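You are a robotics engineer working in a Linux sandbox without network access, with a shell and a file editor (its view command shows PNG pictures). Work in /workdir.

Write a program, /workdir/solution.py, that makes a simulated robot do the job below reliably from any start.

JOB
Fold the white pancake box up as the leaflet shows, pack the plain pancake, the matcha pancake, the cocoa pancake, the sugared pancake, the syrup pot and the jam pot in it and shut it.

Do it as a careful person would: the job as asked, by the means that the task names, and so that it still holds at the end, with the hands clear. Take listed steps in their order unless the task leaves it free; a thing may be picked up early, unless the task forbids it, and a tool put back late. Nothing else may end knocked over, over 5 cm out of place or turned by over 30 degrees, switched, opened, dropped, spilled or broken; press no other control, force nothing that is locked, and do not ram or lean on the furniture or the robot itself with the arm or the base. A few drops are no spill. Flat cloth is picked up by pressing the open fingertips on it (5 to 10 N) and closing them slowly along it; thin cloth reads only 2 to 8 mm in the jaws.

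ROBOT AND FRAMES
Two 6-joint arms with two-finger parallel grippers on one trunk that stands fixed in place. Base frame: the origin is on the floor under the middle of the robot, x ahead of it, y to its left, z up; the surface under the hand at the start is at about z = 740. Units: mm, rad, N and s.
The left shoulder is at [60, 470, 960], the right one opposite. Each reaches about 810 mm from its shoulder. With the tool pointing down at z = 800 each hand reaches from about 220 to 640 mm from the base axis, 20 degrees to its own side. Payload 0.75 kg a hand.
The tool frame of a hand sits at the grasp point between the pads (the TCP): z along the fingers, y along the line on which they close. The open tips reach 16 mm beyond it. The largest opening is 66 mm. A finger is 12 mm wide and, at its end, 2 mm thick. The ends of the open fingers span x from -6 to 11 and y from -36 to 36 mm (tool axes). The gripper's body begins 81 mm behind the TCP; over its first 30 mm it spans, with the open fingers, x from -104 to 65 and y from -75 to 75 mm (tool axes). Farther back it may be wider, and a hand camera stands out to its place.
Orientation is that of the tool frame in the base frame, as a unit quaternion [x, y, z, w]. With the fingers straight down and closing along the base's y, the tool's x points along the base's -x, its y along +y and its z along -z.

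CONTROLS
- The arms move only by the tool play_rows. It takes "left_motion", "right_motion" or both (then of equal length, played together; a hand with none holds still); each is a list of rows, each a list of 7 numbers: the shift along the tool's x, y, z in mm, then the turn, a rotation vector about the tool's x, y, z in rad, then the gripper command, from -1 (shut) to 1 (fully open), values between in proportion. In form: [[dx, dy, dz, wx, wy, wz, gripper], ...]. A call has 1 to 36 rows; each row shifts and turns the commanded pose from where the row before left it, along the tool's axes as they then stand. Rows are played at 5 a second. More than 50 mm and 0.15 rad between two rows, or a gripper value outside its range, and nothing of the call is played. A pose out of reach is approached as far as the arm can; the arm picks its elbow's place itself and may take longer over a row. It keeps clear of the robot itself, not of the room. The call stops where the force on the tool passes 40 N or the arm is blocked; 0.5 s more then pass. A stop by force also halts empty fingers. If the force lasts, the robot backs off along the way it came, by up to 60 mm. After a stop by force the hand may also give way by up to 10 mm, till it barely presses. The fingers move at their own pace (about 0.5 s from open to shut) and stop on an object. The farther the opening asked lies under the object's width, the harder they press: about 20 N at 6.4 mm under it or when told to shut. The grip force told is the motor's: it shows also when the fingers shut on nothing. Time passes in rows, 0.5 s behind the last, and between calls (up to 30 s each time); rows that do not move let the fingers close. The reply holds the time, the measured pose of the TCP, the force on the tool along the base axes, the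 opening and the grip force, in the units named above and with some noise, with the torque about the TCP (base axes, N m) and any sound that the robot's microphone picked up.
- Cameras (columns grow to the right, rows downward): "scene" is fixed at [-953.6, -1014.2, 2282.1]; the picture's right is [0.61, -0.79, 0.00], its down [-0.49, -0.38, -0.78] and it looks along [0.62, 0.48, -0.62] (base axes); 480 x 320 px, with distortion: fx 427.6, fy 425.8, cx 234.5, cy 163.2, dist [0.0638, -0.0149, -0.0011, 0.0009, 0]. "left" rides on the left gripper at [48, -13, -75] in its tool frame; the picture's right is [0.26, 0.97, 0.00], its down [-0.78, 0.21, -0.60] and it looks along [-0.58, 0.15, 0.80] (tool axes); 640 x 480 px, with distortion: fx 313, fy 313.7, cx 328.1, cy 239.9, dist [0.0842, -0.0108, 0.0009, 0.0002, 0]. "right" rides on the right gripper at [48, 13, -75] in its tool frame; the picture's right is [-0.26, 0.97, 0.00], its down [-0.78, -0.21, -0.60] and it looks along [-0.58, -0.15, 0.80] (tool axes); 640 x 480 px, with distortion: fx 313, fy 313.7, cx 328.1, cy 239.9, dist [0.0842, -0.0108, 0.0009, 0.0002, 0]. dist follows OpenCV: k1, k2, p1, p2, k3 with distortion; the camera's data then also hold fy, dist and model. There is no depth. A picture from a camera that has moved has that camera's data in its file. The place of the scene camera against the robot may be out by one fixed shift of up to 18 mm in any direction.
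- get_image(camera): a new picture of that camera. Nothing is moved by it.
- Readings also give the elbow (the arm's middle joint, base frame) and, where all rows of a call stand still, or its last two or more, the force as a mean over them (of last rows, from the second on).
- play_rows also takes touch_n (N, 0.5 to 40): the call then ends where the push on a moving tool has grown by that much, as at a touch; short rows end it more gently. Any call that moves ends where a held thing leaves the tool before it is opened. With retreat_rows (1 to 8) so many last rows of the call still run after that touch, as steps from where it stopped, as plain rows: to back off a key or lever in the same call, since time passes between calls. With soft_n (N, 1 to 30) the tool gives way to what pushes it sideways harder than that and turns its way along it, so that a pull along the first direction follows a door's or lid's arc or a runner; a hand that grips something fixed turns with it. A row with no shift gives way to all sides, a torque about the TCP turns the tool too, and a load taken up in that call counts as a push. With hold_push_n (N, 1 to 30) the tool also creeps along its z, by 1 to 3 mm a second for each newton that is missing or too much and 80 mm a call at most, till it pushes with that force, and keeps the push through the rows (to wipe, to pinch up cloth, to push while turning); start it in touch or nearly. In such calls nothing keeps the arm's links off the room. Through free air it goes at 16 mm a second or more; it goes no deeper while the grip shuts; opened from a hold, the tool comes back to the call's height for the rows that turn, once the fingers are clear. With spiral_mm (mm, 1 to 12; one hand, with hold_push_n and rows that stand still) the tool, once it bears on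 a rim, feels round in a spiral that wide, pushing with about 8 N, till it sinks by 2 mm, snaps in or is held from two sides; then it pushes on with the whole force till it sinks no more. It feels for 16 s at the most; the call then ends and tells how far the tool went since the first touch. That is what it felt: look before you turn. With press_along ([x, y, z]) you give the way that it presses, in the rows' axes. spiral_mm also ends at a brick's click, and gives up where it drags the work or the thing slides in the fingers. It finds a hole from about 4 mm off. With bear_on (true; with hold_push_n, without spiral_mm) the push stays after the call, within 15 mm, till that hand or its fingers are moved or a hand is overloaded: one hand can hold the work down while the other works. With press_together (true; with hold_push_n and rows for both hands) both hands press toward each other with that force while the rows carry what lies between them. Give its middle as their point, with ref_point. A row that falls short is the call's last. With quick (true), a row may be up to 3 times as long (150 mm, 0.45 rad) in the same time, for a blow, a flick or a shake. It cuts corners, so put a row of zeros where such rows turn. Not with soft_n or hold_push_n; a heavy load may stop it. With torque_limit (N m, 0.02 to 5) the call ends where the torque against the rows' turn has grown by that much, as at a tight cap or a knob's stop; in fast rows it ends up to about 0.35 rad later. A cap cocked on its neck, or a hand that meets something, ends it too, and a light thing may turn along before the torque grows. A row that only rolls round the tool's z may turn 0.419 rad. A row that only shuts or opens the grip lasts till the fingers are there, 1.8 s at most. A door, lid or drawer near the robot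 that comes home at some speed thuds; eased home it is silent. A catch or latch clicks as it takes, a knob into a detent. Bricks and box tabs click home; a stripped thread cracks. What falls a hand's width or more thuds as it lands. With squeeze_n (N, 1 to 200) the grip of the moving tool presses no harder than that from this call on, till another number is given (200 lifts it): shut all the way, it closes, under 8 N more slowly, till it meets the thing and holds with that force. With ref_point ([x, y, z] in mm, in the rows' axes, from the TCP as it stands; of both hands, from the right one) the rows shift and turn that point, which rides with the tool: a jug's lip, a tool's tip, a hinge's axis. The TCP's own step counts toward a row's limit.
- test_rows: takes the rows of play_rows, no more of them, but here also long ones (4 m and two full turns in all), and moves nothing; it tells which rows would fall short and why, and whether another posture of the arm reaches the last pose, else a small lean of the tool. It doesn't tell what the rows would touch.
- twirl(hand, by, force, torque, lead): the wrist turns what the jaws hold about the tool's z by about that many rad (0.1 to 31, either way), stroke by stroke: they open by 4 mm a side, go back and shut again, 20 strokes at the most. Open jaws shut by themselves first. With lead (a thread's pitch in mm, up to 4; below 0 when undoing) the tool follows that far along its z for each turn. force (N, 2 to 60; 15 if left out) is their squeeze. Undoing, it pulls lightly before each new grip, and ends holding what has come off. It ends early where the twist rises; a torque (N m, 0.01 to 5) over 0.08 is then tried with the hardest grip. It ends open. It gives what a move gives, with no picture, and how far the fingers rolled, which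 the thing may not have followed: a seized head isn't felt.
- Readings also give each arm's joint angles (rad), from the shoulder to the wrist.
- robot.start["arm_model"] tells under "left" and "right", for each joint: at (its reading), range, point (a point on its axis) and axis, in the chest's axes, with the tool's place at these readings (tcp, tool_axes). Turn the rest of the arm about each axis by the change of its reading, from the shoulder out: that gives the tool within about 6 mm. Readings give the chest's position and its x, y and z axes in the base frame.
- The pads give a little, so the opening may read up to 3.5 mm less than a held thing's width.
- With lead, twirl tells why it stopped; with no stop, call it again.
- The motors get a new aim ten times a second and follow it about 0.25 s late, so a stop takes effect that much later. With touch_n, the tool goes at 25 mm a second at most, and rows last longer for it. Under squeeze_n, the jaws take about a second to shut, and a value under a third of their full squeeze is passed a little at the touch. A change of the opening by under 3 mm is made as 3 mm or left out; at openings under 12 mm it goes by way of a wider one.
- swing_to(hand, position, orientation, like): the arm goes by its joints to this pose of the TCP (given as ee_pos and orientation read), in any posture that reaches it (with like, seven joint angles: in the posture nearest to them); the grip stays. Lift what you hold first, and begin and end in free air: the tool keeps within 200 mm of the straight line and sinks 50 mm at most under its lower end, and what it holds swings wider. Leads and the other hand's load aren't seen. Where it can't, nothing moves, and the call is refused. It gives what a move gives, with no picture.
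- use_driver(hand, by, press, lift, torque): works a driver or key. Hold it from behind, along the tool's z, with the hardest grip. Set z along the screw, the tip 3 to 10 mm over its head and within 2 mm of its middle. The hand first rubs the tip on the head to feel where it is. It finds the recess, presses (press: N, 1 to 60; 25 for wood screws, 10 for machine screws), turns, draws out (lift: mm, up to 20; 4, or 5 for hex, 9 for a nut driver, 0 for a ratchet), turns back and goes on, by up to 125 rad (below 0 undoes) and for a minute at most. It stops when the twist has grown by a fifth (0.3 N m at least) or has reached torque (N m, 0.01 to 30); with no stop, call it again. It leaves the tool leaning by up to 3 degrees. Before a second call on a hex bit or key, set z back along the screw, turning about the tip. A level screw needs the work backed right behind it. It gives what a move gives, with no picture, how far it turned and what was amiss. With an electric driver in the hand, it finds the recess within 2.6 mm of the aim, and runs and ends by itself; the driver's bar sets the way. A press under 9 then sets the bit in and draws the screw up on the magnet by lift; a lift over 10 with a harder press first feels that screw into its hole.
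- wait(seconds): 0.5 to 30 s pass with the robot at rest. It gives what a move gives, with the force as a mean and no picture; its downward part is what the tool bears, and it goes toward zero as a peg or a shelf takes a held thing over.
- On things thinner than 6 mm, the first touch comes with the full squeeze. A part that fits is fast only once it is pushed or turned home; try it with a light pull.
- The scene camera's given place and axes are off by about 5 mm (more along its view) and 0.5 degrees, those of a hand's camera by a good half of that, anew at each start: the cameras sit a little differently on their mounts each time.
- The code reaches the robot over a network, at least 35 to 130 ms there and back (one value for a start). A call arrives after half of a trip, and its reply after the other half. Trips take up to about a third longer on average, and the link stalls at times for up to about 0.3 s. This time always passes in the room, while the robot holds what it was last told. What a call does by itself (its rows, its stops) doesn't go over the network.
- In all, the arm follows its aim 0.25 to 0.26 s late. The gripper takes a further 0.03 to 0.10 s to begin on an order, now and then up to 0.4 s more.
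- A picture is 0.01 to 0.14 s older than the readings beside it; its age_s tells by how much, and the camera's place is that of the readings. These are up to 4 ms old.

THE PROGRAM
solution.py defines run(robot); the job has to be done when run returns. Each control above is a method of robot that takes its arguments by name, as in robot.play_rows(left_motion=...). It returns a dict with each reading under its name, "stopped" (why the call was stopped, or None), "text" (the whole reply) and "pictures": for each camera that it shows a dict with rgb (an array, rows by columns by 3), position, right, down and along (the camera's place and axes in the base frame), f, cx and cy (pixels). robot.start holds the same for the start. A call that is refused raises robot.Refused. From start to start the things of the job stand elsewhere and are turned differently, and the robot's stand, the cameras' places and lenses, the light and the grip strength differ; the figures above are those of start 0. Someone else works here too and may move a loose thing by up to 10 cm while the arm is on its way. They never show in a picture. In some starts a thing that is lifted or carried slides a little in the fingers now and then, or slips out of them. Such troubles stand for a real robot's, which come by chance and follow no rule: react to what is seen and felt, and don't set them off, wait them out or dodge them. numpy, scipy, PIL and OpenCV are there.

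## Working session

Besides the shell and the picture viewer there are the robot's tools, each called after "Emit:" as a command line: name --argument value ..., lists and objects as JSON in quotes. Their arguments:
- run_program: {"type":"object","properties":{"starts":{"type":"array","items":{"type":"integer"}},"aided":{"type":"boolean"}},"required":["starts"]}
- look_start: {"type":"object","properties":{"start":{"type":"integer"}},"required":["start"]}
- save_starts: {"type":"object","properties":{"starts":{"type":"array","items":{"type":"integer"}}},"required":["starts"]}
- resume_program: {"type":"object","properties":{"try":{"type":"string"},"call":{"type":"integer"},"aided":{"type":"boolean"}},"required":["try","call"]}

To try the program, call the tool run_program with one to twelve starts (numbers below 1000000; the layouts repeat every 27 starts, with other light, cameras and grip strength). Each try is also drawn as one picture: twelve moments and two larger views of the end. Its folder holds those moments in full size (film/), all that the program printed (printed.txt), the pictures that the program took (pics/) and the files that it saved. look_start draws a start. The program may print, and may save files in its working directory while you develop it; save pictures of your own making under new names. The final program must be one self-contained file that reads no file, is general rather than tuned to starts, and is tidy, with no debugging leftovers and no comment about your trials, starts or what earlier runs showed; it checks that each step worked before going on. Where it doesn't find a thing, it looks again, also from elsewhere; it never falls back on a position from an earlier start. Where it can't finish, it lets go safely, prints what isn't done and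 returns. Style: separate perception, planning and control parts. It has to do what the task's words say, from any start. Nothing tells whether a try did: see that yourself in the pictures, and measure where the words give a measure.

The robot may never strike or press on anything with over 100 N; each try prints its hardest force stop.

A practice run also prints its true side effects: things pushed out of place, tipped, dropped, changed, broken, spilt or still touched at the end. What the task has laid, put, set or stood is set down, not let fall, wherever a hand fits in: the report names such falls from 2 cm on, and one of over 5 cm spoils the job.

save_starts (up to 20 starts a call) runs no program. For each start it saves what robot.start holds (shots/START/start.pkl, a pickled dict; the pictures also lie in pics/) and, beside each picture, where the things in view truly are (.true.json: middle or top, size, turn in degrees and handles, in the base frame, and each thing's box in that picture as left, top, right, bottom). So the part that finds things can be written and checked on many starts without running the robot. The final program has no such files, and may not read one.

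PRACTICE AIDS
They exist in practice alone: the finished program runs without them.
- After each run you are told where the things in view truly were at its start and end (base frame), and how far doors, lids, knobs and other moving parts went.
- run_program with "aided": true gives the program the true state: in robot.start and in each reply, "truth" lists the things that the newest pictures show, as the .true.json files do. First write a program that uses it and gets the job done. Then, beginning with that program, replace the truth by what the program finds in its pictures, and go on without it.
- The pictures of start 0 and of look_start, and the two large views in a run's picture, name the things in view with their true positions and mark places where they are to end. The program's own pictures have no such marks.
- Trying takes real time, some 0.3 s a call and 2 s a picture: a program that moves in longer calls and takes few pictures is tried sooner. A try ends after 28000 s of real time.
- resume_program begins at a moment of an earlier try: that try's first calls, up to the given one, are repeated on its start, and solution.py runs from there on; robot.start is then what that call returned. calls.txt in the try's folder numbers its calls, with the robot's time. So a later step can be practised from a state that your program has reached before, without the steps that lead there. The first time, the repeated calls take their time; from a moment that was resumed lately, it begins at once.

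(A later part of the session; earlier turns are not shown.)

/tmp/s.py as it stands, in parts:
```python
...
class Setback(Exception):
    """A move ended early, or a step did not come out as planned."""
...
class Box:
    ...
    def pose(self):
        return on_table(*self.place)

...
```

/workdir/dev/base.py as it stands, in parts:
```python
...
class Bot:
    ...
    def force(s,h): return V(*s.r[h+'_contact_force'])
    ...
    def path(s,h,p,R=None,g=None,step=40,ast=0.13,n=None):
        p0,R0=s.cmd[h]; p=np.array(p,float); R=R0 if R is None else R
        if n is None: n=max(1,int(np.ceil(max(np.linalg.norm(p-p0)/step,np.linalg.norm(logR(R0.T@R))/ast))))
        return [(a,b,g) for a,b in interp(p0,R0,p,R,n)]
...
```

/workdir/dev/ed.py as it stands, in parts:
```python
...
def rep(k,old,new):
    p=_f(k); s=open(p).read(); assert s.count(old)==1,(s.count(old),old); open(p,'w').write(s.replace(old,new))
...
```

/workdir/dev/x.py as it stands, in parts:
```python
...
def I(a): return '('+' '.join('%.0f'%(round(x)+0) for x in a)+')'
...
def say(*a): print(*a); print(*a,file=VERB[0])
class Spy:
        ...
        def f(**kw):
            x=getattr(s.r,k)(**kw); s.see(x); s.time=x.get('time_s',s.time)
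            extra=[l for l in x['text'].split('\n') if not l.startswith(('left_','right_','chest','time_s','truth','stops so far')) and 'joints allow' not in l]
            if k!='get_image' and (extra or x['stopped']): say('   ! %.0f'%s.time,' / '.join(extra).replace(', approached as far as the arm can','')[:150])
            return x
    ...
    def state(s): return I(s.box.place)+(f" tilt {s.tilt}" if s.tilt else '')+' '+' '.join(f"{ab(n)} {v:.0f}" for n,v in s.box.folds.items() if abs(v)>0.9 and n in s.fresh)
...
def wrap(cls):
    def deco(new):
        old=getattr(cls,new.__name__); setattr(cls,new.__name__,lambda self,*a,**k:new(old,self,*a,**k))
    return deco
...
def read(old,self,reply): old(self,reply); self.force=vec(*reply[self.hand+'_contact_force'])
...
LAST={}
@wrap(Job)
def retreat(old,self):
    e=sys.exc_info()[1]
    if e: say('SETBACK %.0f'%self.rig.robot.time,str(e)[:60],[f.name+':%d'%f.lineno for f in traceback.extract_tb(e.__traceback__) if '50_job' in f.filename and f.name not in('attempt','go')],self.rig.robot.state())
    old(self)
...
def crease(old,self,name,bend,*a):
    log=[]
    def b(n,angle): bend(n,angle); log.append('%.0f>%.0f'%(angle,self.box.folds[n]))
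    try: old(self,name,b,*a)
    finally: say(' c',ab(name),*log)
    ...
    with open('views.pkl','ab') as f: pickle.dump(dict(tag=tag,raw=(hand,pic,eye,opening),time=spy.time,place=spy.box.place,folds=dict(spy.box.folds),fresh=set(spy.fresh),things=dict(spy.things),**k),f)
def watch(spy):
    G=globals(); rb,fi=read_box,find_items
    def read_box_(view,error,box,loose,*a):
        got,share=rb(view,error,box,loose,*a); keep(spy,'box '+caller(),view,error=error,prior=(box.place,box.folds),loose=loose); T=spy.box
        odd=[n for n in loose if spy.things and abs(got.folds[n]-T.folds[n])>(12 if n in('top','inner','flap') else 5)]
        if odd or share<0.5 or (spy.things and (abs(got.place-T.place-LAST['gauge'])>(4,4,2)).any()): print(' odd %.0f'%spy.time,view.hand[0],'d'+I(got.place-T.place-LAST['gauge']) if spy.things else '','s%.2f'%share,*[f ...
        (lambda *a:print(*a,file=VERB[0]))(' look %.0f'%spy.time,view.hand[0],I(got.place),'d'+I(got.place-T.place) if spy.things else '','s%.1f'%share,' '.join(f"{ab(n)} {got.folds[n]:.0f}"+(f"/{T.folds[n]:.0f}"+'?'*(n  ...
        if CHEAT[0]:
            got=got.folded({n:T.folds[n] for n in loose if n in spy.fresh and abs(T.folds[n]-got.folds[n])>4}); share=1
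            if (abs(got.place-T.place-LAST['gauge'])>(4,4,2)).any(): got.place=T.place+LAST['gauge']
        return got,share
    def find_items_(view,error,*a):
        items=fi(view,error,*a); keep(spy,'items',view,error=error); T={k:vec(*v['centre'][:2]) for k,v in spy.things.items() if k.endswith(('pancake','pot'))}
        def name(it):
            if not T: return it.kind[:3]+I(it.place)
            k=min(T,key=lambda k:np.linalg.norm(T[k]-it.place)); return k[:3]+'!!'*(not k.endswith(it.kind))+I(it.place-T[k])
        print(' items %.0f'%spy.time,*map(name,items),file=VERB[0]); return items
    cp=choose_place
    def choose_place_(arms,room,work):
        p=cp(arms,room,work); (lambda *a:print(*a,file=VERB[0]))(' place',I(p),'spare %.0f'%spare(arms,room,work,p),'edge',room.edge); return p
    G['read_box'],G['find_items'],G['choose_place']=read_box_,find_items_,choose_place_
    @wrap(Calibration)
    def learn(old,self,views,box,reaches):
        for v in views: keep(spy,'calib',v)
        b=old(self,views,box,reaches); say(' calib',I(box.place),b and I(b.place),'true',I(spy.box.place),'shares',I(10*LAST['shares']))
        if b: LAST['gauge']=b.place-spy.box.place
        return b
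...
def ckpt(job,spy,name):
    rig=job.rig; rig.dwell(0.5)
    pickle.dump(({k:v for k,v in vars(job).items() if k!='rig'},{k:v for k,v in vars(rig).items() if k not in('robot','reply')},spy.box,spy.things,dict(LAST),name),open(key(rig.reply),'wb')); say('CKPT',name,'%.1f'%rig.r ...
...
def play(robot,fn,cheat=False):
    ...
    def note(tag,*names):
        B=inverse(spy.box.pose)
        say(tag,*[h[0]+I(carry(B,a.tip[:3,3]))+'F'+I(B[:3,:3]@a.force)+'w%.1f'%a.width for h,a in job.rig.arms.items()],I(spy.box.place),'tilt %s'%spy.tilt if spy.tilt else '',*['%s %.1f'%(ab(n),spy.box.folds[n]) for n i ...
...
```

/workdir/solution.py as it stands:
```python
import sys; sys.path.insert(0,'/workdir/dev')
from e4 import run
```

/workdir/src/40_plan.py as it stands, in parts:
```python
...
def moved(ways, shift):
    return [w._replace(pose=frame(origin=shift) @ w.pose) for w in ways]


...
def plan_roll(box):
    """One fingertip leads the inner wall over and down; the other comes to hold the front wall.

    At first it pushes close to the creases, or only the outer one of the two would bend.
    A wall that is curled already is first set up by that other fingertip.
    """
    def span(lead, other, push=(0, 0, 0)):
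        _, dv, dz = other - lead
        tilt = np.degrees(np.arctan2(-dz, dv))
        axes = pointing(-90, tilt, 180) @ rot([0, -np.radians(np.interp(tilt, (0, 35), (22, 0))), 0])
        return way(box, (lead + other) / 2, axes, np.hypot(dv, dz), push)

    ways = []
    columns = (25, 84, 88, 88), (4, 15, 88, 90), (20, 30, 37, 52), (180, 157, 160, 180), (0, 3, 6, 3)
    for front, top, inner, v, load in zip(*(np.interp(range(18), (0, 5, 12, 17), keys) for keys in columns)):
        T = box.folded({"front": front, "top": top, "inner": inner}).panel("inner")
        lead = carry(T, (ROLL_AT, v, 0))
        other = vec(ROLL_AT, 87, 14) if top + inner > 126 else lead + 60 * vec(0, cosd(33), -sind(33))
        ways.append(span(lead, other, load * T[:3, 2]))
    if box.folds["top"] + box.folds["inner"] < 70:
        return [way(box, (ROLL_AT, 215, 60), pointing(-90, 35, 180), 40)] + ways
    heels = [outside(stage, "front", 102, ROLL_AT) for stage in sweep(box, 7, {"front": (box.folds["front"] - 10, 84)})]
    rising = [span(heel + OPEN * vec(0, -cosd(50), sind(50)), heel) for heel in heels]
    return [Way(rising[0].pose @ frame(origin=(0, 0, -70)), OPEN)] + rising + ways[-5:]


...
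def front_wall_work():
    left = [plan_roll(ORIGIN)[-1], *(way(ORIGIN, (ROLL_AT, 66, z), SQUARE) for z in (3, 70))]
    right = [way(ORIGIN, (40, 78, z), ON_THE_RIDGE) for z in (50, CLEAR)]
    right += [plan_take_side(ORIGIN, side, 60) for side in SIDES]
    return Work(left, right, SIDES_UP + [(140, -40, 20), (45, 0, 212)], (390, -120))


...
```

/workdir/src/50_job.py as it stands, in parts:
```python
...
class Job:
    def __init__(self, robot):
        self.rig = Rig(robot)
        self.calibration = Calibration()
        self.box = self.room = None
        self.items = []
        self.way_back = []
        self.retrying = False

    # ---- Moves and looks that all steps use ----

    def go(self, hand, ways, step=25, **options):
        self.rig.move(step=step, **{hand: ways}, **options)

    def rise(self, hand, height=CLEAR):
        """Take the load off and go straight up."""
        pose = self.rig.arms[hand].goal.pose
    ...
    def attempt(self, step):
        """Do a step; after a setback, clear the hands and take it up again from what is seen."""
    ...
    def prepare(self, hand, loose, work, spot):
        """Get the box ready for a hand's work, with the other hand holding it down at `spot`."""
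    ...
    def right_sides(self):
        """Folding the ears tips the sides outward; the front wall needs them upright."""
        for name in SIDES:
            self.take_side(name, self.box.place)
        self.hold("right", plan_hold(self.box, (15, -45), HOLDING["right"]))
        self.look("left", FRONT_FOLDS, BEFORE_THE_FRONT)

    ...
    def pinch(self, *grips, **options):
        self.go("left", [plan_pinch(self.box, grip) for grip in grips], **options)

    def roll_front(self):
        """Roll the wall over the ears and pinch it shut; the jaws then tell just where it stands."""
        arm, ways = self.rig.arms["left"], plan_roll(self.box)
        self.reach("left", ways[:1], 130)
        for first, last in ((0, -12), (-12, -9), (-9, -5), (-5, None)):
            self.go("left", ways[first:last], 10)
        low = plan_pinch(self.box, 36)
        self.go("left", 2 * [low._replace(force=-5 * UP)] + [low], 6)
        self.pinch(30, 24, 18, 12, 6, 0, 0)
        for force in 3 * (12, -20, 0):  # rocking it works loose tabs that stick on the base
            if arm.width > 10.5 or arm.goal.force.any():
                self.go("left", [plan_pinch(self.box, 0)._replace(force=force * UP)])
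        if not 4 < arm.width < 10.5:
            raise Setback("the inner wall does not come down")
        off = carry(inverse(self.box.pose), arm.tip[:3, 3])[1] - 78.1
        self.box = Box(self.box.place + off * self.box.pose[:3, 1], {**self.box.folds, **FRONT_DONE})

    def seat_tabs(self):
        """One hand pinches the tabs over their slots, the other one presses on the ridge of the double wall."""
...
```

View /workdir/pics/f114.png

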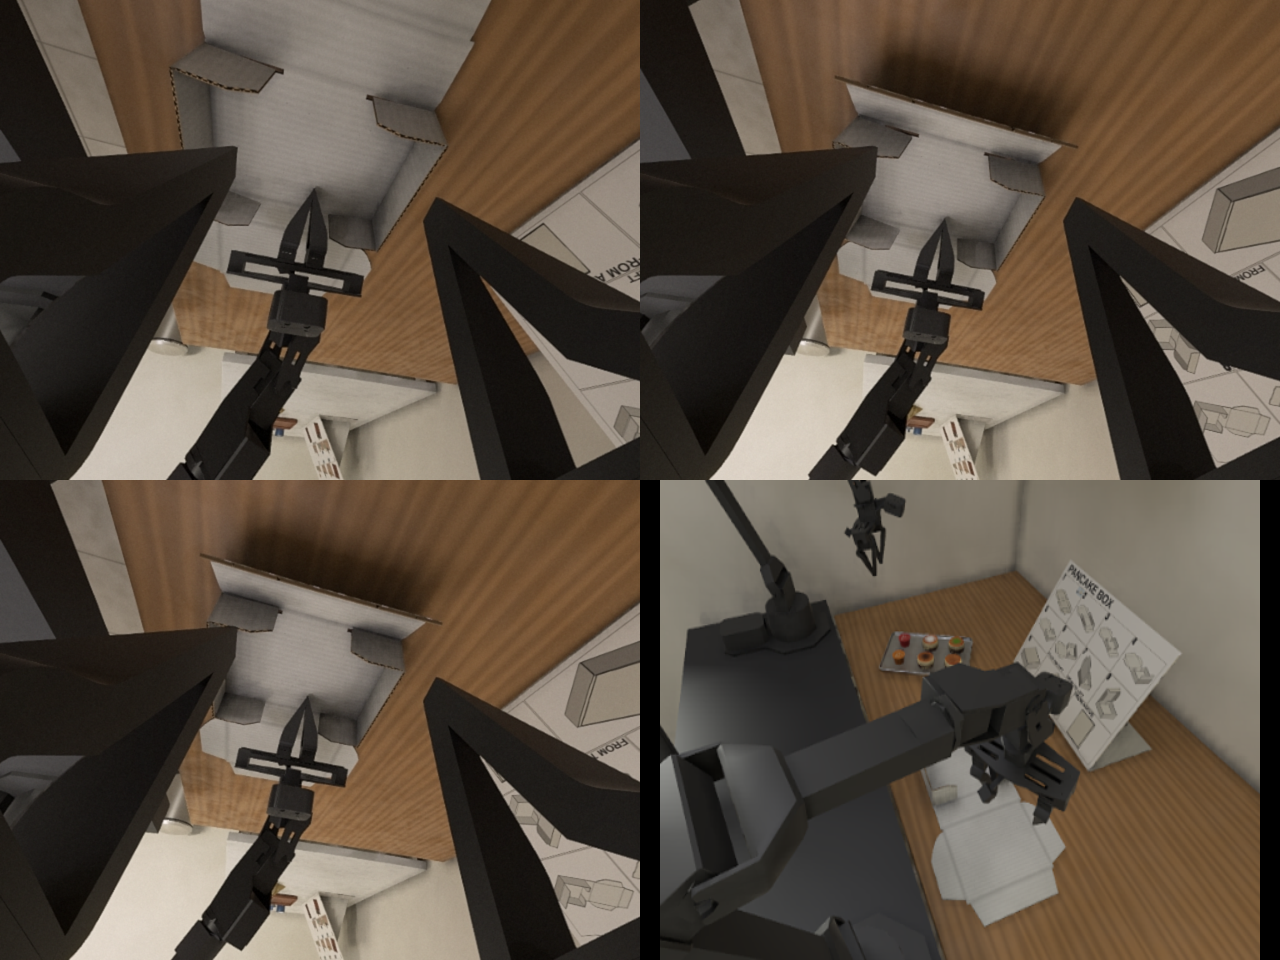

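```bash
cd /workdir; cat > dev/e4.py <<'E'
import x
from x import *
def go(job,note):
    job.prepare("left", FRONT_FOLDS, front_wall_work(), (15, -45))
    job.crease("front", job.raise_front, 92, 92, 25)
    job.right_sides()
    ckpt(job,job.rig.robot,'fold_front_ears')
def run(robot): x.play(robot,go)
E
printf "import sys; sys.path.insert(0,'/workdir/dev')\nfrom e4 import run\n" > solution.py
```

```text
(no output)
```

Emit:
resume_program --try "077_start114" --call 146 --aided true

```text
start 114: the program ran to its end; ended at 530 s after 36 calls; force stops 0; side effects: pancake box is still touched; picture: runs/078_start114/film.png
truly, at the start (base frame, mm): white pancake box middle [363.0, -101.0, 741.0], turned 178.0 degrees; plain pancake middle [502.0, 243.0, 756.0], turned -121.0 degrees; white pancake box inside top [363.0, -103.0, 743.0], turned 178.0 degrees; matcha pancake middle [546.0, 317.0, 756.0], turned -41.0 degrees; cocoa pancake middle [424.0, 289.0, 756.0], turned 39.0 degrees; sugared pancake middle [469.0, 363.0, 756.0], turned 119.0 degrees; syrup pot middle [347.0, 335.0, 756.0], turned 59.0 degrees; jam pot middle [391.0, 409.0, 756.0], turned 59.0 degrees; white pancake box right front ear middle [239.0, 11.0, 741.0], turned to -0.0 degrees (shut 90.0, open 0.0); white pancake box wall top middle [368.0, 37.0, 741.0], turned to -0.0 degrees (shut 90.0, open 0.0); white pancake box front wall middle [367.0, 7.0, 741.0], turned to -0.0 degrees (shut 90.0, open 0.0); white pancake box inner wall middle [369.0, 67.0, 741.0], turned to -0.0 degrees (shut 90.0, open 0.0); white pancake box right side middle [235.0, -97.0, 741.0], turned to 0.0 degrees (shut 90.0, open 0.0); steel tray middle [445.0, 327.0, 746.0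], turned 59.0 degrees; white pancake box left front ear middle [495.0, 3.0, 741.0], turned to -0.0 degrees (shut 90.0, open 0.0); white pancake box right back ear middle [232.0, -204.0, 741.0], turned to 0.0 degrees (shut 90.0, open 0.0)
truly, at the end (base frame, mm): white pancake box middle [385.0, -123.0, 741.0], turned -180.0 degrees; plain pancake middle [502.0, 243.0, 756.0], turned -121.0 degrees; white pancake box inside top [385.0, -125.0, 743.0], turned -180.0 degrees; matcha pancake middle [546.0, 317.0, 756.0], turned -41.0 degrees; cocoa pancake middle [424.0, 289.0, 756.0], turned 39.0 degrees; sugared pancake middle [469.0, 363.0, 756.0], turned 119.0 degrees; syrup pot middle [347.0, 335.0, 756.0], turned 59.0 degrees; jam pot middle [391.0, 409.0, 756.0], turned 59.0 degrees; white pancake box back wall middle [385.0, -232.0, 741.0], turned to 0.0 degrees (shut 90.0, open 0.0); white pancake box left back ear middle [458.0, -201.0, 769.0], turned to 89.3 degrees (shut 90.0, open 0.0); white pancake box right back ear middle [312.0, -202.0, 769.0], turned to 90.2 degrees (shut 90.0, open 0.0); white pancake box left side middle [487.0, -123.0, 768.0], turned to 88.1 degrees (shut 90.0, open 0.0); white pancake box right side middle [283.0, -124.0, 768.0], turned to 88.9 degrees (shut 90.0, open 0.0); white pancake box left front ear middle [457.0, -45.0, 769.0], turned to 90.5 degrees (shut 90.0, open 0.0); white pancake box front wall middle [384.0, -20.0, 757.0], turned to 34.2 degrees (shut 90.0, open 0.0); white pancake box right front ear middle [312.0, -44.0, 769.0], turned to 88.0 degrees (shut 90.0, open 0.0)
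truly, parts that move: white pancake box right front ear turns from 90 (shut) to 0 (open) degrees: -0 at the start, -33 to 148.1 on the way, 88 at the end; white pancake box wall top turns from 90 (shut) to 0 (open) degrees: -0 at the start, -0 to 20.9 on the way, 6 at the end; white pancake box front wall turns from 90 (shut) to 0 (open) degrees: -0 at the start, -0 to 90.8 on the way, 34.2 at the end; white pancake box inner wall turns from 90 (shut) to 0 (open) degrees: -0 at the start, -0 to 53.7 on the way, 21.5 at the end; white pancake box right side turns from 90 (shut) to 0 (open) degrees: 0 at the start, 0 to 147.9 on the way, 88.9 at the end; white pancake box left front ear turns from 90 (shut) to 0 (open) degrees: -0 at the start, -27.9 to 152.5 on the way, 90.5 at the end; white pancake box right back ear turns from 90 (shut) to 0 (open) degrees: 0 at the start, -32.9 to 152.4 on the way, 90.2 at the end; white pancake box back wall turns from 90 (shut) to 0 (open) degrees: -0 at the start, -0.4 to 0.1 on the way, 0 at the end
```

```bash
cd /workdir; dev/lg 1
```

```text
== 078_start114
 odd 491 l d(0 -1 0) s0.85 top 26/6 inner 1/22?
 odd 526 l d(0 0 0) s0.80 top 25/6 inner 0/22?
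front 92>32
front_ears/179
```

```bash
cd /workdir; cat > dev/e5.py <<'E'
import x
from x import *
def pop():
    L=open('/workdir/dev/queue').read().strip().split('\n'); open('/workdir/dev/queue','w').write('\n'.join(L[1:])); return L[0]
def go(job,note):
    line=pop(); say('EXP',line); P=eval('dict(%s)'%line)
    off=job.box.pose[:3,:3]@vec(0,P.get('dv',0),P.get('dz',0))
    pr,pp=x.plan_roll,x.plan_pinch
    x.plan_roll=lambda b: moved(pr(b),off)
    x.plan_pinch=lambda b,g: moved([pp(b,g)],off)[0]
    gg=job.go; T=job.rig.robot.box; arm=job.rig.arms['left']; log=[]
    def g(h,w,*a,**k):
        try: gg(h,w,*a,**k)
        finally: log.append('%.0f/%.0f/%.0f w%.0f F%.0f,%.0f'%(T.folds['front'],T.folds['top'],T.folds['inner'],arm.width,*arm.force[1:]))
    job.go=g
    try: job.roll_front(); log.append('OK')
    finally: say(' | '.join(log)); ckpt(job,job.rig.robot,'fold_front_ears')
def run(robot): x.play(robot,go)
E
printf "import sys; sys.path.insert(0,'/workdir/dev')\nfrom e5 import run\n" > solution.py
printf "dz=3\ndz=6\ndz=-6\n" > dev/queue
```

```text
(no output)
```

Emit:
resume_program --try "078_start114" --call 179 --aided true

```text
start 114: the program ran to its end; ended at 557 s after 14 calls; force stops 0; side effects: pancake box is still touched; pancake box front is still touched; pancake box inner is still touched; picture: runs/079_start114/film.png
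truly, at the start (base frame, mm): white pancake box middle [363.0, -101.0, 741.0], turned 178.0 degrees; plain pancake middle [502.0, 243.0, 756.0], turned -121.0 degrees; white pancake box inside top [363.0, -103.0, 743.0], turned 178.0 degrees; matcha pancake middle [546.0, 317.0, 756.0], turned -41.0 degrees; cocoa pancake middle [424.0, 289.0, 756.0], turned 39.0 degrees; sugared pancake middle [469.0, 363.0, 756.0], turned 119.0 degrees; syrup pot middle [347.0, 335.0, 756.0], turned 59.0 degrees; jam pot middle [391.0, 409.0, 756.0], turned 59.0 degrees; white pancake box right front ear middle [239.0, 11.0, 741.0], turned to -0.0 degrees (shut 90.0, open 0.0); white pancake box wall top middle [368.0, 37.0, 741.0], turned to -0.0 degrees (shut 90.0, open 0.0); white pancake box front wall middle [367.0, 7.0, 741.0], turned to -0.0 degrees (shut 90.0, open 0.0); white pancake box inner wall middle [369.0, 67.0, 741.0], turned to -0.0 degrees (shut 90.0, open 0.0); white pancake box right side middle [235.0, -97.0, 741.0], turned to 0.0 degrees (shut 90.0, open 0.0); steel tray middle [445.0, 327.0, 746.0], turned 59.0 degrees; white pancake box left front ear middle [495.0, 3.0, 741.0], turned to -0.0 degrees (shut 90.0, open 0.0); white pancake box right back ear middle [232.0, -204.0, 741.0], turned to 0.0 degrees (shut 90.0, open 0.0)
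truly, at the end (base frame, mm): white pancake box middle [382.0, -122.0, 742.0], turned 179.0 degrees; plain pancake middle [502.0, 243.0, 756.0], turned -121.0 degrees; white pancake box inside top [382.0, -124.0, 743.0], turned 179.0 degrees; matcha pancake middle [546.0, 317.0, 756.0], turned -41.0 degrees; cocoa pancake middle [424.0, 289.0, 756.0], turned 39.0 degrees; sugared pancake middle [469.0, 363.0, 756.0], turned 119.0 degrees; syrup pot middle [347.0, 335.0, 756.0], turned 59.0 degrees; jam pot middle [391.0, 409.0, 756.0], turned 59.0 degrees; white pancake box front wall middle [383.0, -41.0, 769.0], turned to 90.5 degrees (shut 90.0, open 0.0); white pancake box inner wall middle [383.0, -47.0, 773.0], turned to 120.9 degrees (shut 90.0, open 0.0); white pancake box right front ear middle [311.0, -43.0, 769.0], turned to 89.9 degrees (shut 90.0, open 0.0); white pancake box wall top middle [383.0, -44.0, 797.0], turned to 58.5 degrees (shut 90.0, open 0.0); white pancake box left back ear middle [453.0, -202.0, 768.0], turned to 89.3 degrees (shut 90.0, open 0.0); white pancake box back wall middle [380.0, -230.0, 741.0], turned to 0.3 degrees (shut 90.0, open 0.0); white pancake box right back ear middle [308.0, -199.0, 768.0], turned to 90.1 degrees (shut 90.0, open 0.0); white pancake box left side middle [483.0, -124.0, 769.0], turned to 89.7 degrees (shut 90.0, open 0.0)
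truly, parts that move: white pancake box right front ear turns from 90 (shut) to 0 (open) degrees: -0 at the start, -0 to 90 on the way, 89.9 at the end; white pancake box wall top turns from 90 (shut) to 0 (open) degrees: -0 at the start, -0 to 58.5 on the way, 58.5 at the end; white pancake box front wall turns from 90 (shut) to 0 (open) degrees: -0 at the start, -0 to 90.8 on the way, 90.5 at the end; white pancake box inner wall turns from 90 (shut) to 0 (open) degrees: -0 at the start, -0 to 127.4 on the way, 120.9 at the end; white pancake box right side turns from 90 (shut) to 0 (open) degrees: 0 at the start, 0 to 89.7 on the way, 89.1 at the end; white pancake box left front ear turns from 90 (shut) to 0 (open) degrees: -0 at the start, -0 to 92.4 on the way, 89.3 at the end; white pancake box right back ear turns from 90 (shut) to 0 (open) degrees: 0 at the start, 0 to 90.3 on the way, 90.1 at the end; white pancake box back wall turns from 90 (shut) to 0 (open) degrees: 0 at the start, -0.3 to 0.6 on the way, 0.3 at the end
```

```bash
cd /workdir; dev/lg 1
```

```text
== 079_start114
EXP dz=3
34/6/22 w40 F1,-0 | 84/10/30 w60 F2,0 | 90/17/44 w60 F0,6 | 90/34/93 w61 F-3,6 | 87/31/110 w40 F-3,1 | 87/28/115 w36 F-8,-1 | 91/43/127 w15 F-1,-6 | 91/54/124 w10 F4,-5 | 90/58/121 w8 F-7,12 | 90/58/121 w8 F1,-5 | OK
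Traceback (most recent call last):
  File "/workdir/dev/x.py", line 141, in play
    try: fn(job,note)
         ~~^^^^^^^^^^
  File "/workdir/dev/e5.py", line 17, in go
    finally: say(' | '.join(log)); ckpt(job,job.rig.robot,'fold_front_ears')
                                   ~~~~^^^^^^^^^^^^^^^^^^^^^^^^^^^^^^^^^^^^^
  File "/workdir/dev/x.py", line 107, in ckpt
    pickle.dump(({k:v for k,v in vars(job).items() if k!='rig'},{k:v for k,v in vars(rig).items() if k not in('robot','reply')},spy.box,spy.things,dict(LAST),name),open(key(rig.reply),'wb')); say('CKPT',name,'%.1f'%rig.r
    ~~~~~~~~~~~^^^^^^^^^^^^^^^^^^^^^^^^^^^^^^^^^^^^^^^^^^^^^^^^^^^^^^^^^^^^^^^^^^^^^^^^^^^^^^^^^^^^^^^^^^^^^^^^^^^^^^^^^^^^^^^^^^^^^^^^^^^^^^^^^^^^^^^^^^^^^^^^^^^^^^^^^^^^^^^^^^^^^^^^^^^^^^^
AttributeError: Can't get local object 'go.<locals>.g'
```

```bash
cd /workdir; find ckpt -size -1k -delete; find ckpt -newer dev/e5.py -type f -delete; cat > dev/e5.py <<'E'
import x,inspect
from x import *
def pop():
    L=open('/workdir/dev/queue').read().strip().split('\n'); open('/workdir/dev/queue','w').write('\n'.join(L[1:])); return L[0]
def go(job,note):
    line=pop(); say('EXP',line); P=eval('dict(%s)'%line)
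    off=job.box.pose[:3,:3]@vec(0,P.get('dv',0),P.get('dz',0))
    if 'C' in P:
        src=inspect.getsource(x.plan_roll); src=re.sub(r'columns = .*','columns = '+repr(P['C']),src); exec(src,vars(x))
    pr,pp=x.plan_roll,x.plan_pinch
    x.plan_roll=lambda b: moved(pr(b),off)
    x.plan_pinch=lambda b,g: moved([pp(b,g)],off)[0]
    gg=job.go; T=job.rig.robot.box; arm=job.rig.arms['left']; log=[]
    def g(h,w,*a,**k):
        try: gg(h,w,*a,**k)
        finally: log.append('%.0f/%.0f/%.0f w%.0f F%.0f,%.0f'%(T.folds['front'],T.folds['top'],T.folds['inner'],arm.width,*arm.force[1:]))
    job.go=g
    try: job.roll_front(); log.append('OK')
    finally: say(' | '.join(log),I(T.place)); del job.go; ckpt(job,job.rig.robot,'fold_front_ears')
def run(robot): x.play(robot,go)
E
cat > dev/queue <<'E'
dz=3,C=((25,84,88,88),(4,15,88,90),(20,30,37,52),(180,150,155,180),(0,4,8,3))
dz=-4,C=((25,84,88,88),(4,15,88,90),(20,30,37,52),(180,150,155,180),(0,4,8,3))
E
```

```text
(no output)
```

Emit:
resume_program --try "078_start114" --call 179 --aided true

```text
start 114: the program ran to its end; ended at 558 s after 11 calls; force stops 0; side effects: pancake box is still touched; pancake box front is still touched; pancake box inner is still touched; picture: runs/080_start114/film.png
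truly, at the start (base frame, mm): white pancake box middle [363.0, -101.0, 741.0], turned 178.0 degrees; plain pancake middle [502.0, 243.0, 756.0], turned -121.0 degrees; white pancake box inside top [363.0, -103.0, 743.0], turned 178.0 degrees; matcha pancake middle [546.0, 317.0, 756.0], turned -41.0 degrees; cocoa pancake middle [424.0, 289.0, 756.0], turned 39.0 degrees; sugared pancake middle [469.0, 363.0, 756.0], turned 119.0 degrees; syrup pot middle [347.0, 335.0, 756.0], turned 59.0 degrees; jam pot middle [391.0, 409.0, 756.0], turned 59.0 degrees; white pancake box right front ear middle [239.0, 11.0, 741.0], turned to -0.0 degrees (shut 90.0, open 0.0); white pancake box wall top middle [368.0, 37.0, 741.0], turned to -0.0 degrees (shut 90.0, open 0.0); white pancake box front wall middle [367.0, 7.0, 741.0], turned to -0.0 degrees (shut 90.0, open 0.0); white pancake box inner wall middle [369.0, 67.0, 741.0], turned to -0.0 degrees (shut 90.0, open 0.0); white pancake box right side middle [235.0, -97.0, 741.0], turned to 0.0 degrees (shut 90.0, open 0.0); steel tray middle [445.0, 327.0, 746.0], turned 59.0 degrees; white pancake box left front ear middle [495.0, 3.0, 741.0], turned to -0.0 degrees (shut 90.0, open 0.0); white pancake box right back ear middle [232.0, -204.0, 741.0], turned to 0.0 degrees (shut 90.0, open 0.0)
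truly, at the end (base frame, mm): white pancake box middle [383.0, -123.0, 742.0], turned 180.0 degrees; plain pancake middle [502.0, 243.0, 756.0], turned -121.0 degrees; white pancake box inside top [383.0, -125.0, 743.0], turned 180.0 degrees; matcha pancake middle [546.0, 317.0, 756.0], turned -41.0 degrees; cocoa pancake middle [424.0, 289.0, 756.0], turned 39.0 degrees; sugared pancake middle [469.0, 363.0, 756.0], turned 119.0 degrees; syrup pot middle [347.0, 335.0, 756.0], turned 59.0 degrees; jam pot middle [391.0, 409.0, 756.0], turned 59.0 degrees; white pancake box front wall middle [383.0, -42.0, 768.0], turned to 90.0 degrees (shut 90.0, open 0.0); white pancake box inner wall middle [383.0, -48.0, 771.0], turned to 109.4 degrees (shut 90.0, open 0.0); white pancake box right front ear middle [311.0, -45.0, 768.0], turned to 89.6 degrees (shut 90.0, open 0.0); white pancake box wall top middle [383.0, -45.0, 796.0], turned to 70.8 degrees (shut 90.0, open 0.0); white pancake box left back ear middle [454.0, -202.0, 768.0], turned to 89.3 degrees (shut 90.0, open 0.0); white pancake box back wall middle [382.0, -231.0, 741.0], turned to 0.0 degrees (shut 90.0, open 0.0); white pancake box right back ear middle [310.0, -201.0, 768.0], turned to 90.2 degrees (shut 90.0, open 0.0); white pancake box left side middle [484.0, -124.0, 768.0], turned to 89.9 degrees (shut 90.0, open 0.0)
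truly, parts that move: white pancake box right front ear turns from 90 (shut) to 0 (open) degrees: -0 at the start, -0 to 90.1 on the way, 89.6 at the end; white pancake box wall top turns from 90 (shut) to 0 (open) degrees: -0 at the start, -0 to 96.4 on the way, 70.8 at the end; white pancake box front wall turns from 90 (shut) to 0 (open) degrees: -0 at the start, -0 to 90.5 on the way, 90 at the end; white pancake box inner wall turns from 90 (shut) to 0 (open) degrees: -0 at the start, -0 to 109.4 on the way, 109.4 at the end; white pancake box right side turns from 90 (shut) to 0 (open) degrees: 0 at the start, 0 to 90 on the way, 90 at the end; white pancake box left front ear turns from 90 (shut) to 0 (open) degrees: -0 at the start, -0 to 90.5 on the way, 89.5 at the end; white pancake box right back ear turns from 90 (shut) to 0 (open) degrees: 0 at the start, 0 to 90.2 on the way, 90.2 at the end; white pancake box back wall turns from 90 (shut) to 0 (open) degrees: 0 at the start, 0 to 0.1 on the way, 0 at the end
```

Emit:
resume_program --try "078_start114" --call 179 --aided true

```text
start 114: the program ran to its end; ended at 552 s after 11 calls; force stops 0; side effects: pancake box is still touched; pancake box front is still touched; pancake box inner is still touched; picture: runs/081_start114/film.png
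truly, at the start (base frame, mm): white pancake box middle [363.0, -101.0, 741.0], turned 178.0 degrees; plain pancake middle [502.0, 243.0, 756.0], turned -121.0 degrees; white pancake box inside top [363.0, -103.0, 743.0], turned 178.0 degrees; matcha pancake middle [546.0, 317.0, 756.0], turned -41.0 degrees; cocoa pancake middle [424.0, 289.0, 756.0], turned 39.0 degrees; sugared pancake middle [469.0, 363.0, 756.0], turned 119.0 degrees; syrup pot middle [347.0, 335.0, 756.0], turned 59.0 degrees; jam pot middle [391.0, 409.0, 756.0], turned 59.0 degrees; white pancake box right front ear middle [239.0, 11.0, 741.0], turned to -0.0 degrees (shut 90.0, open 0.0); white pancake box wall top middle [368.0, 37.0, 741.0], turned to -0.0 degrees (shut 90.0, open 0.0); white pancake box front wall middle [367.0, 7.0, 741.0], turned to -0.0 degrees (shut 90.0, open 0.0); white pancake box inner wall middle [369.0, 67.0, 741.0], turned to -0.0 degrees (shut 90.0, open 0.0); white pancake box right side middle [235.0, -97.0, 741.0], turned to 0.0 degrees (shut 90.0, open 0.0); steel tray middle [445.0, 327.0, 746.0], turned 59.0 degrees; white pancake box left front ear middle [495.0, 3.0, 741.0], turned to -0.0 degrees (shut 90.0, open 0.0); white pancake box right back ear middle [232.0, -204.0, 741.0], turned to 0.0 degrees (shut 90.0, open 0.0)
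truly, at the end (base frame, mm): white pancake box middle [383.0, -123.0, 741.0], turned 180.0 degrees; plain pancake middle [502.0, 243.0, 756.0], turned -121.0 degrees; white pancake box inside top [383.0, -125.0, 743.0], turned 180.0 degrees; matcha pancake middle [546.0, 317.0, 756.0], turned -41.0 degrees; cocoa pancake middle [424.0, 289.0, 756.0], turned 39.0 degrees; sugared pancake middle [469.0, 363.0, 756.0], turned 119.0 degrees; syrup pot middle [347.0, 335.0, 756.0], turned 59.0 degrees; jam pot middle [391.0, 409.0, 756.0], turned 59.0 degrees; white pancake box front wall middle [384.0, -42.0, 768.0], turned to 90.0 degrees (shut 90.0, open 0.0); white pancake box inner wall middle [384.0, -48.0, 771.0], turned to 109.3 degrees (shut 90.0, open 0.0); white pancake box right front ear middle [312.0, -45.0, 768.0], turned to 89.6 degrees (shut 90.0, open 0.0); white pancake box wall top middle [384.0, -45.0, 796.0], turned to 70.8 degrees (shut 90.0, open 0.0); white pancake box left back ear middle [455.0, -202.0, 768.0], turned to 89.3 degrees (shut 90.0, open 0.0); white pancake box back wall middle [383.0, -232.0, 741.0], turned to 0.0 degrees (shut 90.0, open 0.0); white pancake box right back ear middle [311.0, -201.0, 768.0], turned to 90.1 degrees (shut 90.0, open 0.0); white pancake box left side middle [485.0, -124.0, 768.0], turned to 89.9 degrees (shut 90.0, open 0.0)
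truly, parts that move: white pancake box right front ear turns from 90 (shut) to 0 (open) degrees: -0 at the start, -0 to 100.4 on the way, 89.6 at the end; white pancake box wall top turns from 90 (shut) to 0 (open) degrees: -0 at the start, -0 to 96.3 on the way, 70.8 at the end; white pancake box front wall turns from 90 (shut) to 0 (open) degrees: -0 at the start, -0 to 90.9 on the way, 90 at the end; white pancake box inner wall turns from 90 (shut) to 0 (open) degrees: -0 at the start, -0 to 109.3 on the way, 109.3 at the end; white pancake box right side turns from 90 (shut) to 0 (open) degrees: 0 at the start, 0 to 90 on the way, 90 at the end; white pancake box left front ear turns from 90 (shut) to 0 (open) degrees: -0 at the start, -0 to 90.5 on the way, 89.5 at the end; white pancake box right back ear turns from 90 (shut) to 0 (open) degrees: 0 at the start, 0 to 90.2 on the way, 90.1 at the end; white pancake box back wall turns from 90 (shut) to 0 (open) degrees: 0 at the start, 0 to 0 on the way, 0 at the end
```

```bash
cd /workdir; dev/lg 2
```

```text
== 080_start114
EXP dz=3,C=((25,84,88,88),(4,15,88,90),(20,30,37,52),(180,150,155,180),(0,4,8,3))
34/6/22 w40 F1,-0 | 84/10/29 w60 F3,3 | 90/17/40 w60 F2,5 | 90/78/45 w61 F-3,8 | 88/94/45 w39 F-2,-0 | 89/96/53 w35 F-6,-1 | 90/71/109 w8 F-5,-0 | OK (383 -123 0)

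front_ears/187
== 081_start114
EXP dz=-4,C=((25,84,88,88),(4,15,88,90),(20,30,37,52),(180,150,155,180),(0,4,8,3))
34/6/22 w40 F1,-0 | 88/9/26 w60 F2,1 | 91/29/42 w60 F6,8 | 88/87/44 w61 F-4,6 | 88/96/50 w40 F-2,-0 | 89/96/53 w36 F-0,2 | 90/71/109 w8 F-4,7 | OK (383 -123 0)

front_ears/187
```

```bash
cd /workdir; cat > dev/queue <<'E'
dz=6,dv=-3,C=((25,84,88,88),(4,15,88,90),(20,30,37,52),(180,150,155,180),(0,4,8,3))
dz=-6,dv=3,C=((25,84,88,88),(4,15,88,90),(20,30,37,52),(180,150,155,180),(0,4,8,3))
E
```

```text
(no output)
```

Emit:
resume_program --try "078_start114" --call 179 --aided true

```text
start 114: the program ran to its end; ended at 555 s after 11 calls; force stops 0; side effects: pancake box is still touched; pancake box front is still touched; pancake box inner is still touched; picture: runs/082_start114/film.png
truly, at the start (base frame, mm): white pancake box middle [363.0, -101.0, 741.0], turned 178.0 degrees; plain pancake middle [502.0, 243.0, 756.0], turned -121.0 degrees; white pancake box inside top [363.0, -103.0, 743.0], turned 178.0 degrees; matcha pancake middle [546.0, 317.0, 756.0], turned -41.0 degrees; cocoa pancake middle [424.0, 289.0, 756.0], turned 39.0 degrees; sugared pancake middle [469.0, 363.0, 756.0], turned 119.0 degrees; syrup pot middle [347.0, 335.0, 756.0], turned 59.0 degrees; jam pot middle [391.0, 409.0, 756.0], turned 59.0 degrees; white pancake box right front ear middle [239.0, 11.0, 741.0], turned to -0.0 degrees (shut 90.0, open 0.0); white pancake box wall top middle [368.0, 37.0, 741.0], turned to -0.0 degrees (shut 90.0, open 0.0); white pancake box front wall middle [367.0, 7.0, 741.0], turned to -0.0 degrees (shut 90.0, open 0.0); white pancake box inner wall middle [369.0, 67.0, 741.0], turned to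 -0.0 degrees (shut 90.0, open 0.0); white pancake box right side middle [235.0, -97.0, 741.0], turned to 0.0 degrees (shut 90.0, open 0.0); steel tray middle [445.0, 327.0, 746.0], turned 59.0 degrees; white pancake box left front ear middle [495.0, 3.0, 741.0], turned to -0.0 degrees (shut 90.0, open 0.0); white pancake box right back ear middle [232.0, -204.0, 741.0], turned to 0.0 degrees (shut 90.0, open 0.0)
truly, at the end (base frame, mm): white pancake box middle [383.0, -126.0, 741.0], turned -180.0 degrees; plain pancake middle [502.0, 243.0, 756.0], turned -121.0 degrees; white pancake box inside top [383.0, -127.0, 743.0], turned -180.0 degrees; matcha pancake middle [546.0, 317.0, 756.0], turned -41.0 degrees; cocoa pancake middle [424.0, 289.0, 756.0], turned 39.0 degrees; sugared pancake middle [469.0, 363.0, 756.0], turned 119.0 degrees; syrup pot middle [347.0, 335.0, 756.0], turned 59.0 degrees; jam pot middle [391.0, 409.0, 756.0], turned 59.0 degrees; white pancake box front wall middle [383.0, -44.0, 768.0], turned to 90.0 degrees (shut 90.0, open 0.0); white pancake box inner wall middle [383.0, -50.0, 771.0], turned to 109.9 degrees (shut 90.0, open 0.0); white pancake box right front ear middle [311.0, -47.0, 768.0], turned to 89.6 degrees (shut 90.0, open 0.0); white pancake box wall top middle [383.0, -47.0, 796.0], turned to 70.1 degrees (shut 90.0, open 0.0); white pancake box left back ear middle [456.0, -204.0, 768.0], turned to 89.3 degrees (shut 90.0, open 0.0); white pancake box back wall middle [384.0, -234.0, 741.0], turned to 0.0 degrees (shut 90.0, open 0.0); white pancake box right back ear middle [311.0, -204.0, 768.0], turned to 90.1 degrees (shut 90.0, open 0.0); white pancake box left side middle [485.0, -125.0, 768.0], turned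 to 89.8 degrees (shut 90.0, open 0.0)
truly, parts that move: white pancake box right front ear turns from 90 (shut) to 0 (open) degrees: -0 at the start, -0 to 90 on the way, 89.6 at the end; white pancake box wall top turns from 90 (shut) to 0 (open) degrees: -0 at the start, -0 to 95.3 on the way, 70.1 at the end; white pancake box front wall turns from 90 (shut) to 0 (open) degrees: -0 at the start, -0 to 90.4 on the way, 90 at the end; white pancake box inner wall turns from 90 (shut) to 0 (open) degrees: -0 at the start, -0 to 109.9 on the way, 109.9 at the end; white pancake box right side turns from 90 (shut) to 0 (open) degrees: 0 at the start, 0 to 90 on the way, 90 at the end; white pancake box left front ear turns from 90 (shut) to 0 (open) degrees: -0 at the start, -0 to 90.5 on the way, 89.4 at the end; white pancake box right back ear turns from 90 (shut) to 0 (open) degrees: 0 at the start, 0 to 90.2 on the way, 90.1 at the end; white pancake box back wall turns from 90 (shut) to 0 (open) degrees: 0 at the start, 0 to 0.1 on the way, 0 at the end
```

Emit:
resume_program --try "078_start114" --call 179 --aided true

```text
start 114: the program ran to its end; ended at 553 s after 11 calls; force stops 0; side effects: pancake box is still touched; pancake box front is still touched; pancake box inner is still touched; picture: runs/083_start114/film.png
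truly, at the start (base frame, mm): white pancake box middle [363.0, -101.0, 741.0], turned 178.0 degrees; plain pancake middle [502.0, 243.0, 756.0], turned -121.0 degrees; white pancake box inside top [363.0, -103.0, 743.0], turned 178.0 degrees; matcha pancake middle [546.0, 317.0, 756.0], turned -41.0 degrees; cocoa pancake middle [424.0, 289.0, 756.0], turned 39.0 degrees; sugared pancake middle [469.0, 363.0, 756.0], turned 119.0 degrees; syrup pot middle [347.0, 335.0, 756.0], turned 59.0 degrees; jam pot middle [391.0, 409.0, 756.0], turned 59.0 degrees; white pancake box right front ear middle [239.0, 11.0, 741.0], turned to -0.0 degrees (shut 90.0, open 0.0); white pancake box wall top middle [368.0, 37.0, 741.0], turned to -0.0 degrees (shut 90.0, open 0.0); white pancake box front wall middle [367.0, 7.0, 741.0], turned to -0.0 degrees (shut 90.0, open 0.0); white pancake box inner wall middle [369.0, 67.0, 741.0], turned to -0.0 degrees (shut 90.0, open 0.0); white pancake box right side middle [235.0, -97.0, 741.0], turned to 0.0 degrees (shut 90.0, open 0.0); steel tray middle [445.0, 327.0, 746.0], turned 59.0 degrees; white pancake box left front ear middle [495.0, 3.0, 741.0], turned to -0.0 degrees (shut 90.0, open 0.0); white pancake box right back ear middle [232.0, -204.0, 741.0], turned to 0.0 degrees (shut 90.0, open 0.0)
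truly, at the end (base frame, mm): white pancake box middle [383.0, -124.0, 741.0], turned -180.0 degrees; plain pancake middle [502.0, 243.0, 756.0], turned -121.0 degrees; white pancake box inside top [383.0, -126.0, 743.0], turned -180.0 degrees; matcha pancake middle [546.0, 317.0, 756.0], turned -41.0 degrees; cocoa pancake middle [424.0, 289.0, 756.0], turned 39.0 degrees; sugared pancake middle [469.0, 363.0, 756.0], turned 119.0 degrees; syrup pot middle [347.0, 335.0, 756.0], turned 59.0 degrees; jam pot middle [391.0, 409.0, 756.0], turned 59.0 degrees; white pancake box front wall middle [383.0, -43.0, 768.0], turned to 90.0 degrees (shut 90.0, open 0.0); white pancake box inner wall middle [383.0, -49.0, 771.0], turned to 109.6 degrees (shut 90.0, open 0.0); white pancake box right front ear middle [311.0, -46.0, 768.0], turned to 89.6 degrees (shut 90.0, open 0.0); white pancake box wall top middle [383.0, -46.0, 796.0], turned to 70.5 degrees (shut 90.0, open 0.0); white pancake box left back ear middle [456.0, -203.0, 768.0], turned to 89.3 degrees (shut 90.0, open 0.0); white pancake box back wall middle [384.0, -233.0, 742.0], turned to 0.0 degrees (shut 90.0, open 0.0); white pancake box right back ear middle [311.0, -203.0, 768.0], turned to 90.2 degrees (shut 90.0, open 0.0); white pancake box left side middle [485.0, -124.0, 768.0], turned to 89.9 degrees (shut 90.0, open 0.0)
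truly, parts that move: white pancake box right front ear turns from 90 (shut) to 0 (open) degrees: -0 at the start, -0 to 110.3 on the way, 89.6 at the end; white pancake box wall top turns from 90 (shut) to 0 (open) degrees: -0 at the start, -0 to 96 on the way, 70.5 at the end; white pancake box front wall turns from 90 (shut) to 0 (open) degrees: -0 at the start, -0 to 91.2 on the way, 90 at the end; white pancake box inner wall turns from 90 (shut) to 0 (open) degrees: -0 at the start, -0 to 109.6 on the way, 109.6 at the end; white pancake box right side turns from 90 (shut) to 0 (open) degrees: 0 at the start, 0 to 90 on the way, 90 at the end; white pancake box left front ear turns from 90 (shut) to 0 (open) degrees: -0 at the start, -0 to 90.7 on the way, 90.7 at the end; white pancake box right back ear turns from 90 (shut) to 0 (open) degrees: 0 at the start, 0 to 90.2 on the way, 90.2 at the end; white pancake box back wall turns from 90 (shut) to 0 (open) degrees: 0 at the start, 0 to 0 on the way, 0 at the end
```

```bash
cd /workdir; dev/lg 2
```

```text
== 082_start114
EXP dz=6,dv=-3,C=((25,84,88,88),(4,15,88,90),(20,30,37,52),(180,150,155,180),(0,4,8,3))
34/6/22 w40 F1,-0 | 84/11/31 w60 F4,2 | 90/15/41 w60 F1,6 | 88/61/54 w61 F-4,6 | 87/86/49 w39 F-4,1 | 89/95/56 w36 F-1,-0 | 90/70/110 w8 F-8,0 | OK (384 -126 0)

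front_ears/187
== 083_start114
EXP dz=-6,dv=3,C=((25,84,88,88),(4,15,88,90),(20,30,37,52),(180,150,155,180),(0,4,8,3))
34/6/22 w40 F1,-0 | 86/9/26 w60 F3,2 | 91/29/35 w60 F8,10 | 91/64/34 w61 F1,18 | 88/80/54 w38 F-1,4 | 89/96/55 w35 F-9,2 | 90/70/110 w8 F-7,2 | OK (383 -124 0)

front_ears/187
```

```bash
cd /workdir; cat dev/ed.py; python3 - <<'E'
import sys; sys.path.insert(0,'dev')
from ed import *
rep('40',"(180, 157, 160, 180), (0, 3, 6, 3)","(180, 150, 155, 180), (0, 4, 8, 3)")
rep('50','''        if not 4 < arm.width < 10.5:
            raise Setback("the inner wall does not come down")
''','''        if not 4 < arm.width < 10.5:
            self.pinch(36, OPEN, OPEN)  # between jaws half open, its edge would catch like a pawl
            raise Setback("the inner wall does not come down")
''')
rep('50','''        self.retrying = False
        for _ in range(3):
            try:
                return step(self)
            except Setback:
                self.retrying = True
                self.retreat()
        return step(self)
''','''        setbacks = []
        while len(setbacks) < 5:
            self.retrying = bool(setbacks)
            try:
                if self.retrying:
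                    self.retreat()
                return step(self)
            except Setback as setback:
                setbacks.append(setback)
        raise setbacks[-1]
''')
s=open('dev/x.py').read()
a=s.index("@wrap(Job)\ndef retreat"); b=s.index("@wrap(Job)\ndef crease")
s=s[:a]+'''SPY=[]
@wrap(Setback)
def __init__(old,self,why):
    old(self,why)
    if SPY: say('SETBACK %.0f'%SPY[0].time,why[:60],[f.name+':%d'%f.lineno for f in traceback.extract_stack() if '50_job' in f.filename and f.name not in('attempt','go')],SPY[0].state())
'''+s[b:]
s=s.replace("def watch(spy):\n","def watch(spy):\n    SPY[:]=[spy]\n")
open('dev/x.py','w').write(s)
E
cat > dev/e6.py <<'E'
import x,inspect
from x import *
def go(job,note):
    good,pp=x.plan_roll,x.plan_pinch
    exec(inspect.getsource(good).replace("(180, 150, 155, 180), (0, 4, 8, 3)","(180, 165, 168, 180), (0, 3, 6, 3)"),vars(x)); bad=x.plan_roll
    off=4*UP; n=[0]
    def pr(b):
        if b is ORIGIN: return good(b)
        n[0]+=1; return moved(bad(b),off) if n[0]==1 else good(b)
    x.plan_roll=pr
    x.plan_pinch=lambda b,g: moved([pp(b,g)],off*(n[0]==1))[0]
    try: job.roll_front(); job.seat_tabs()
    except Setback: job.retreat()
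    note('out','front','top','inner'); ckpt(job,job.rig.robot,'fold_front_ears')
    job.attempt(Job.fold_front); note('done','front','top','inner')
def run(robot): x.play(robot,go)
E
printf "import sys; sys.path.insert(0,'/workdir/dev')\nfrom e6 import run\n" > solution.py
```

```text
"""tiny edit helper"""
import glob
def _f(k): return glob.glob(f'/workdir/src/{k}*.py')[0]
def rep(k,old,new):
    p=_f(k); s=open(p).read(); assert s.count(old)==1,(s.count(old),old); open(p,'w').write(s.replace(old,new))
def cut(k,a,b,new):
    p=_f(k); s=open(p).read(); assert s.count(a)==1,(s.count(a),a); i=s.index(a); j=s.index(b,i+1); open(p,'w').write(s[:i]+new+s[j:])
```

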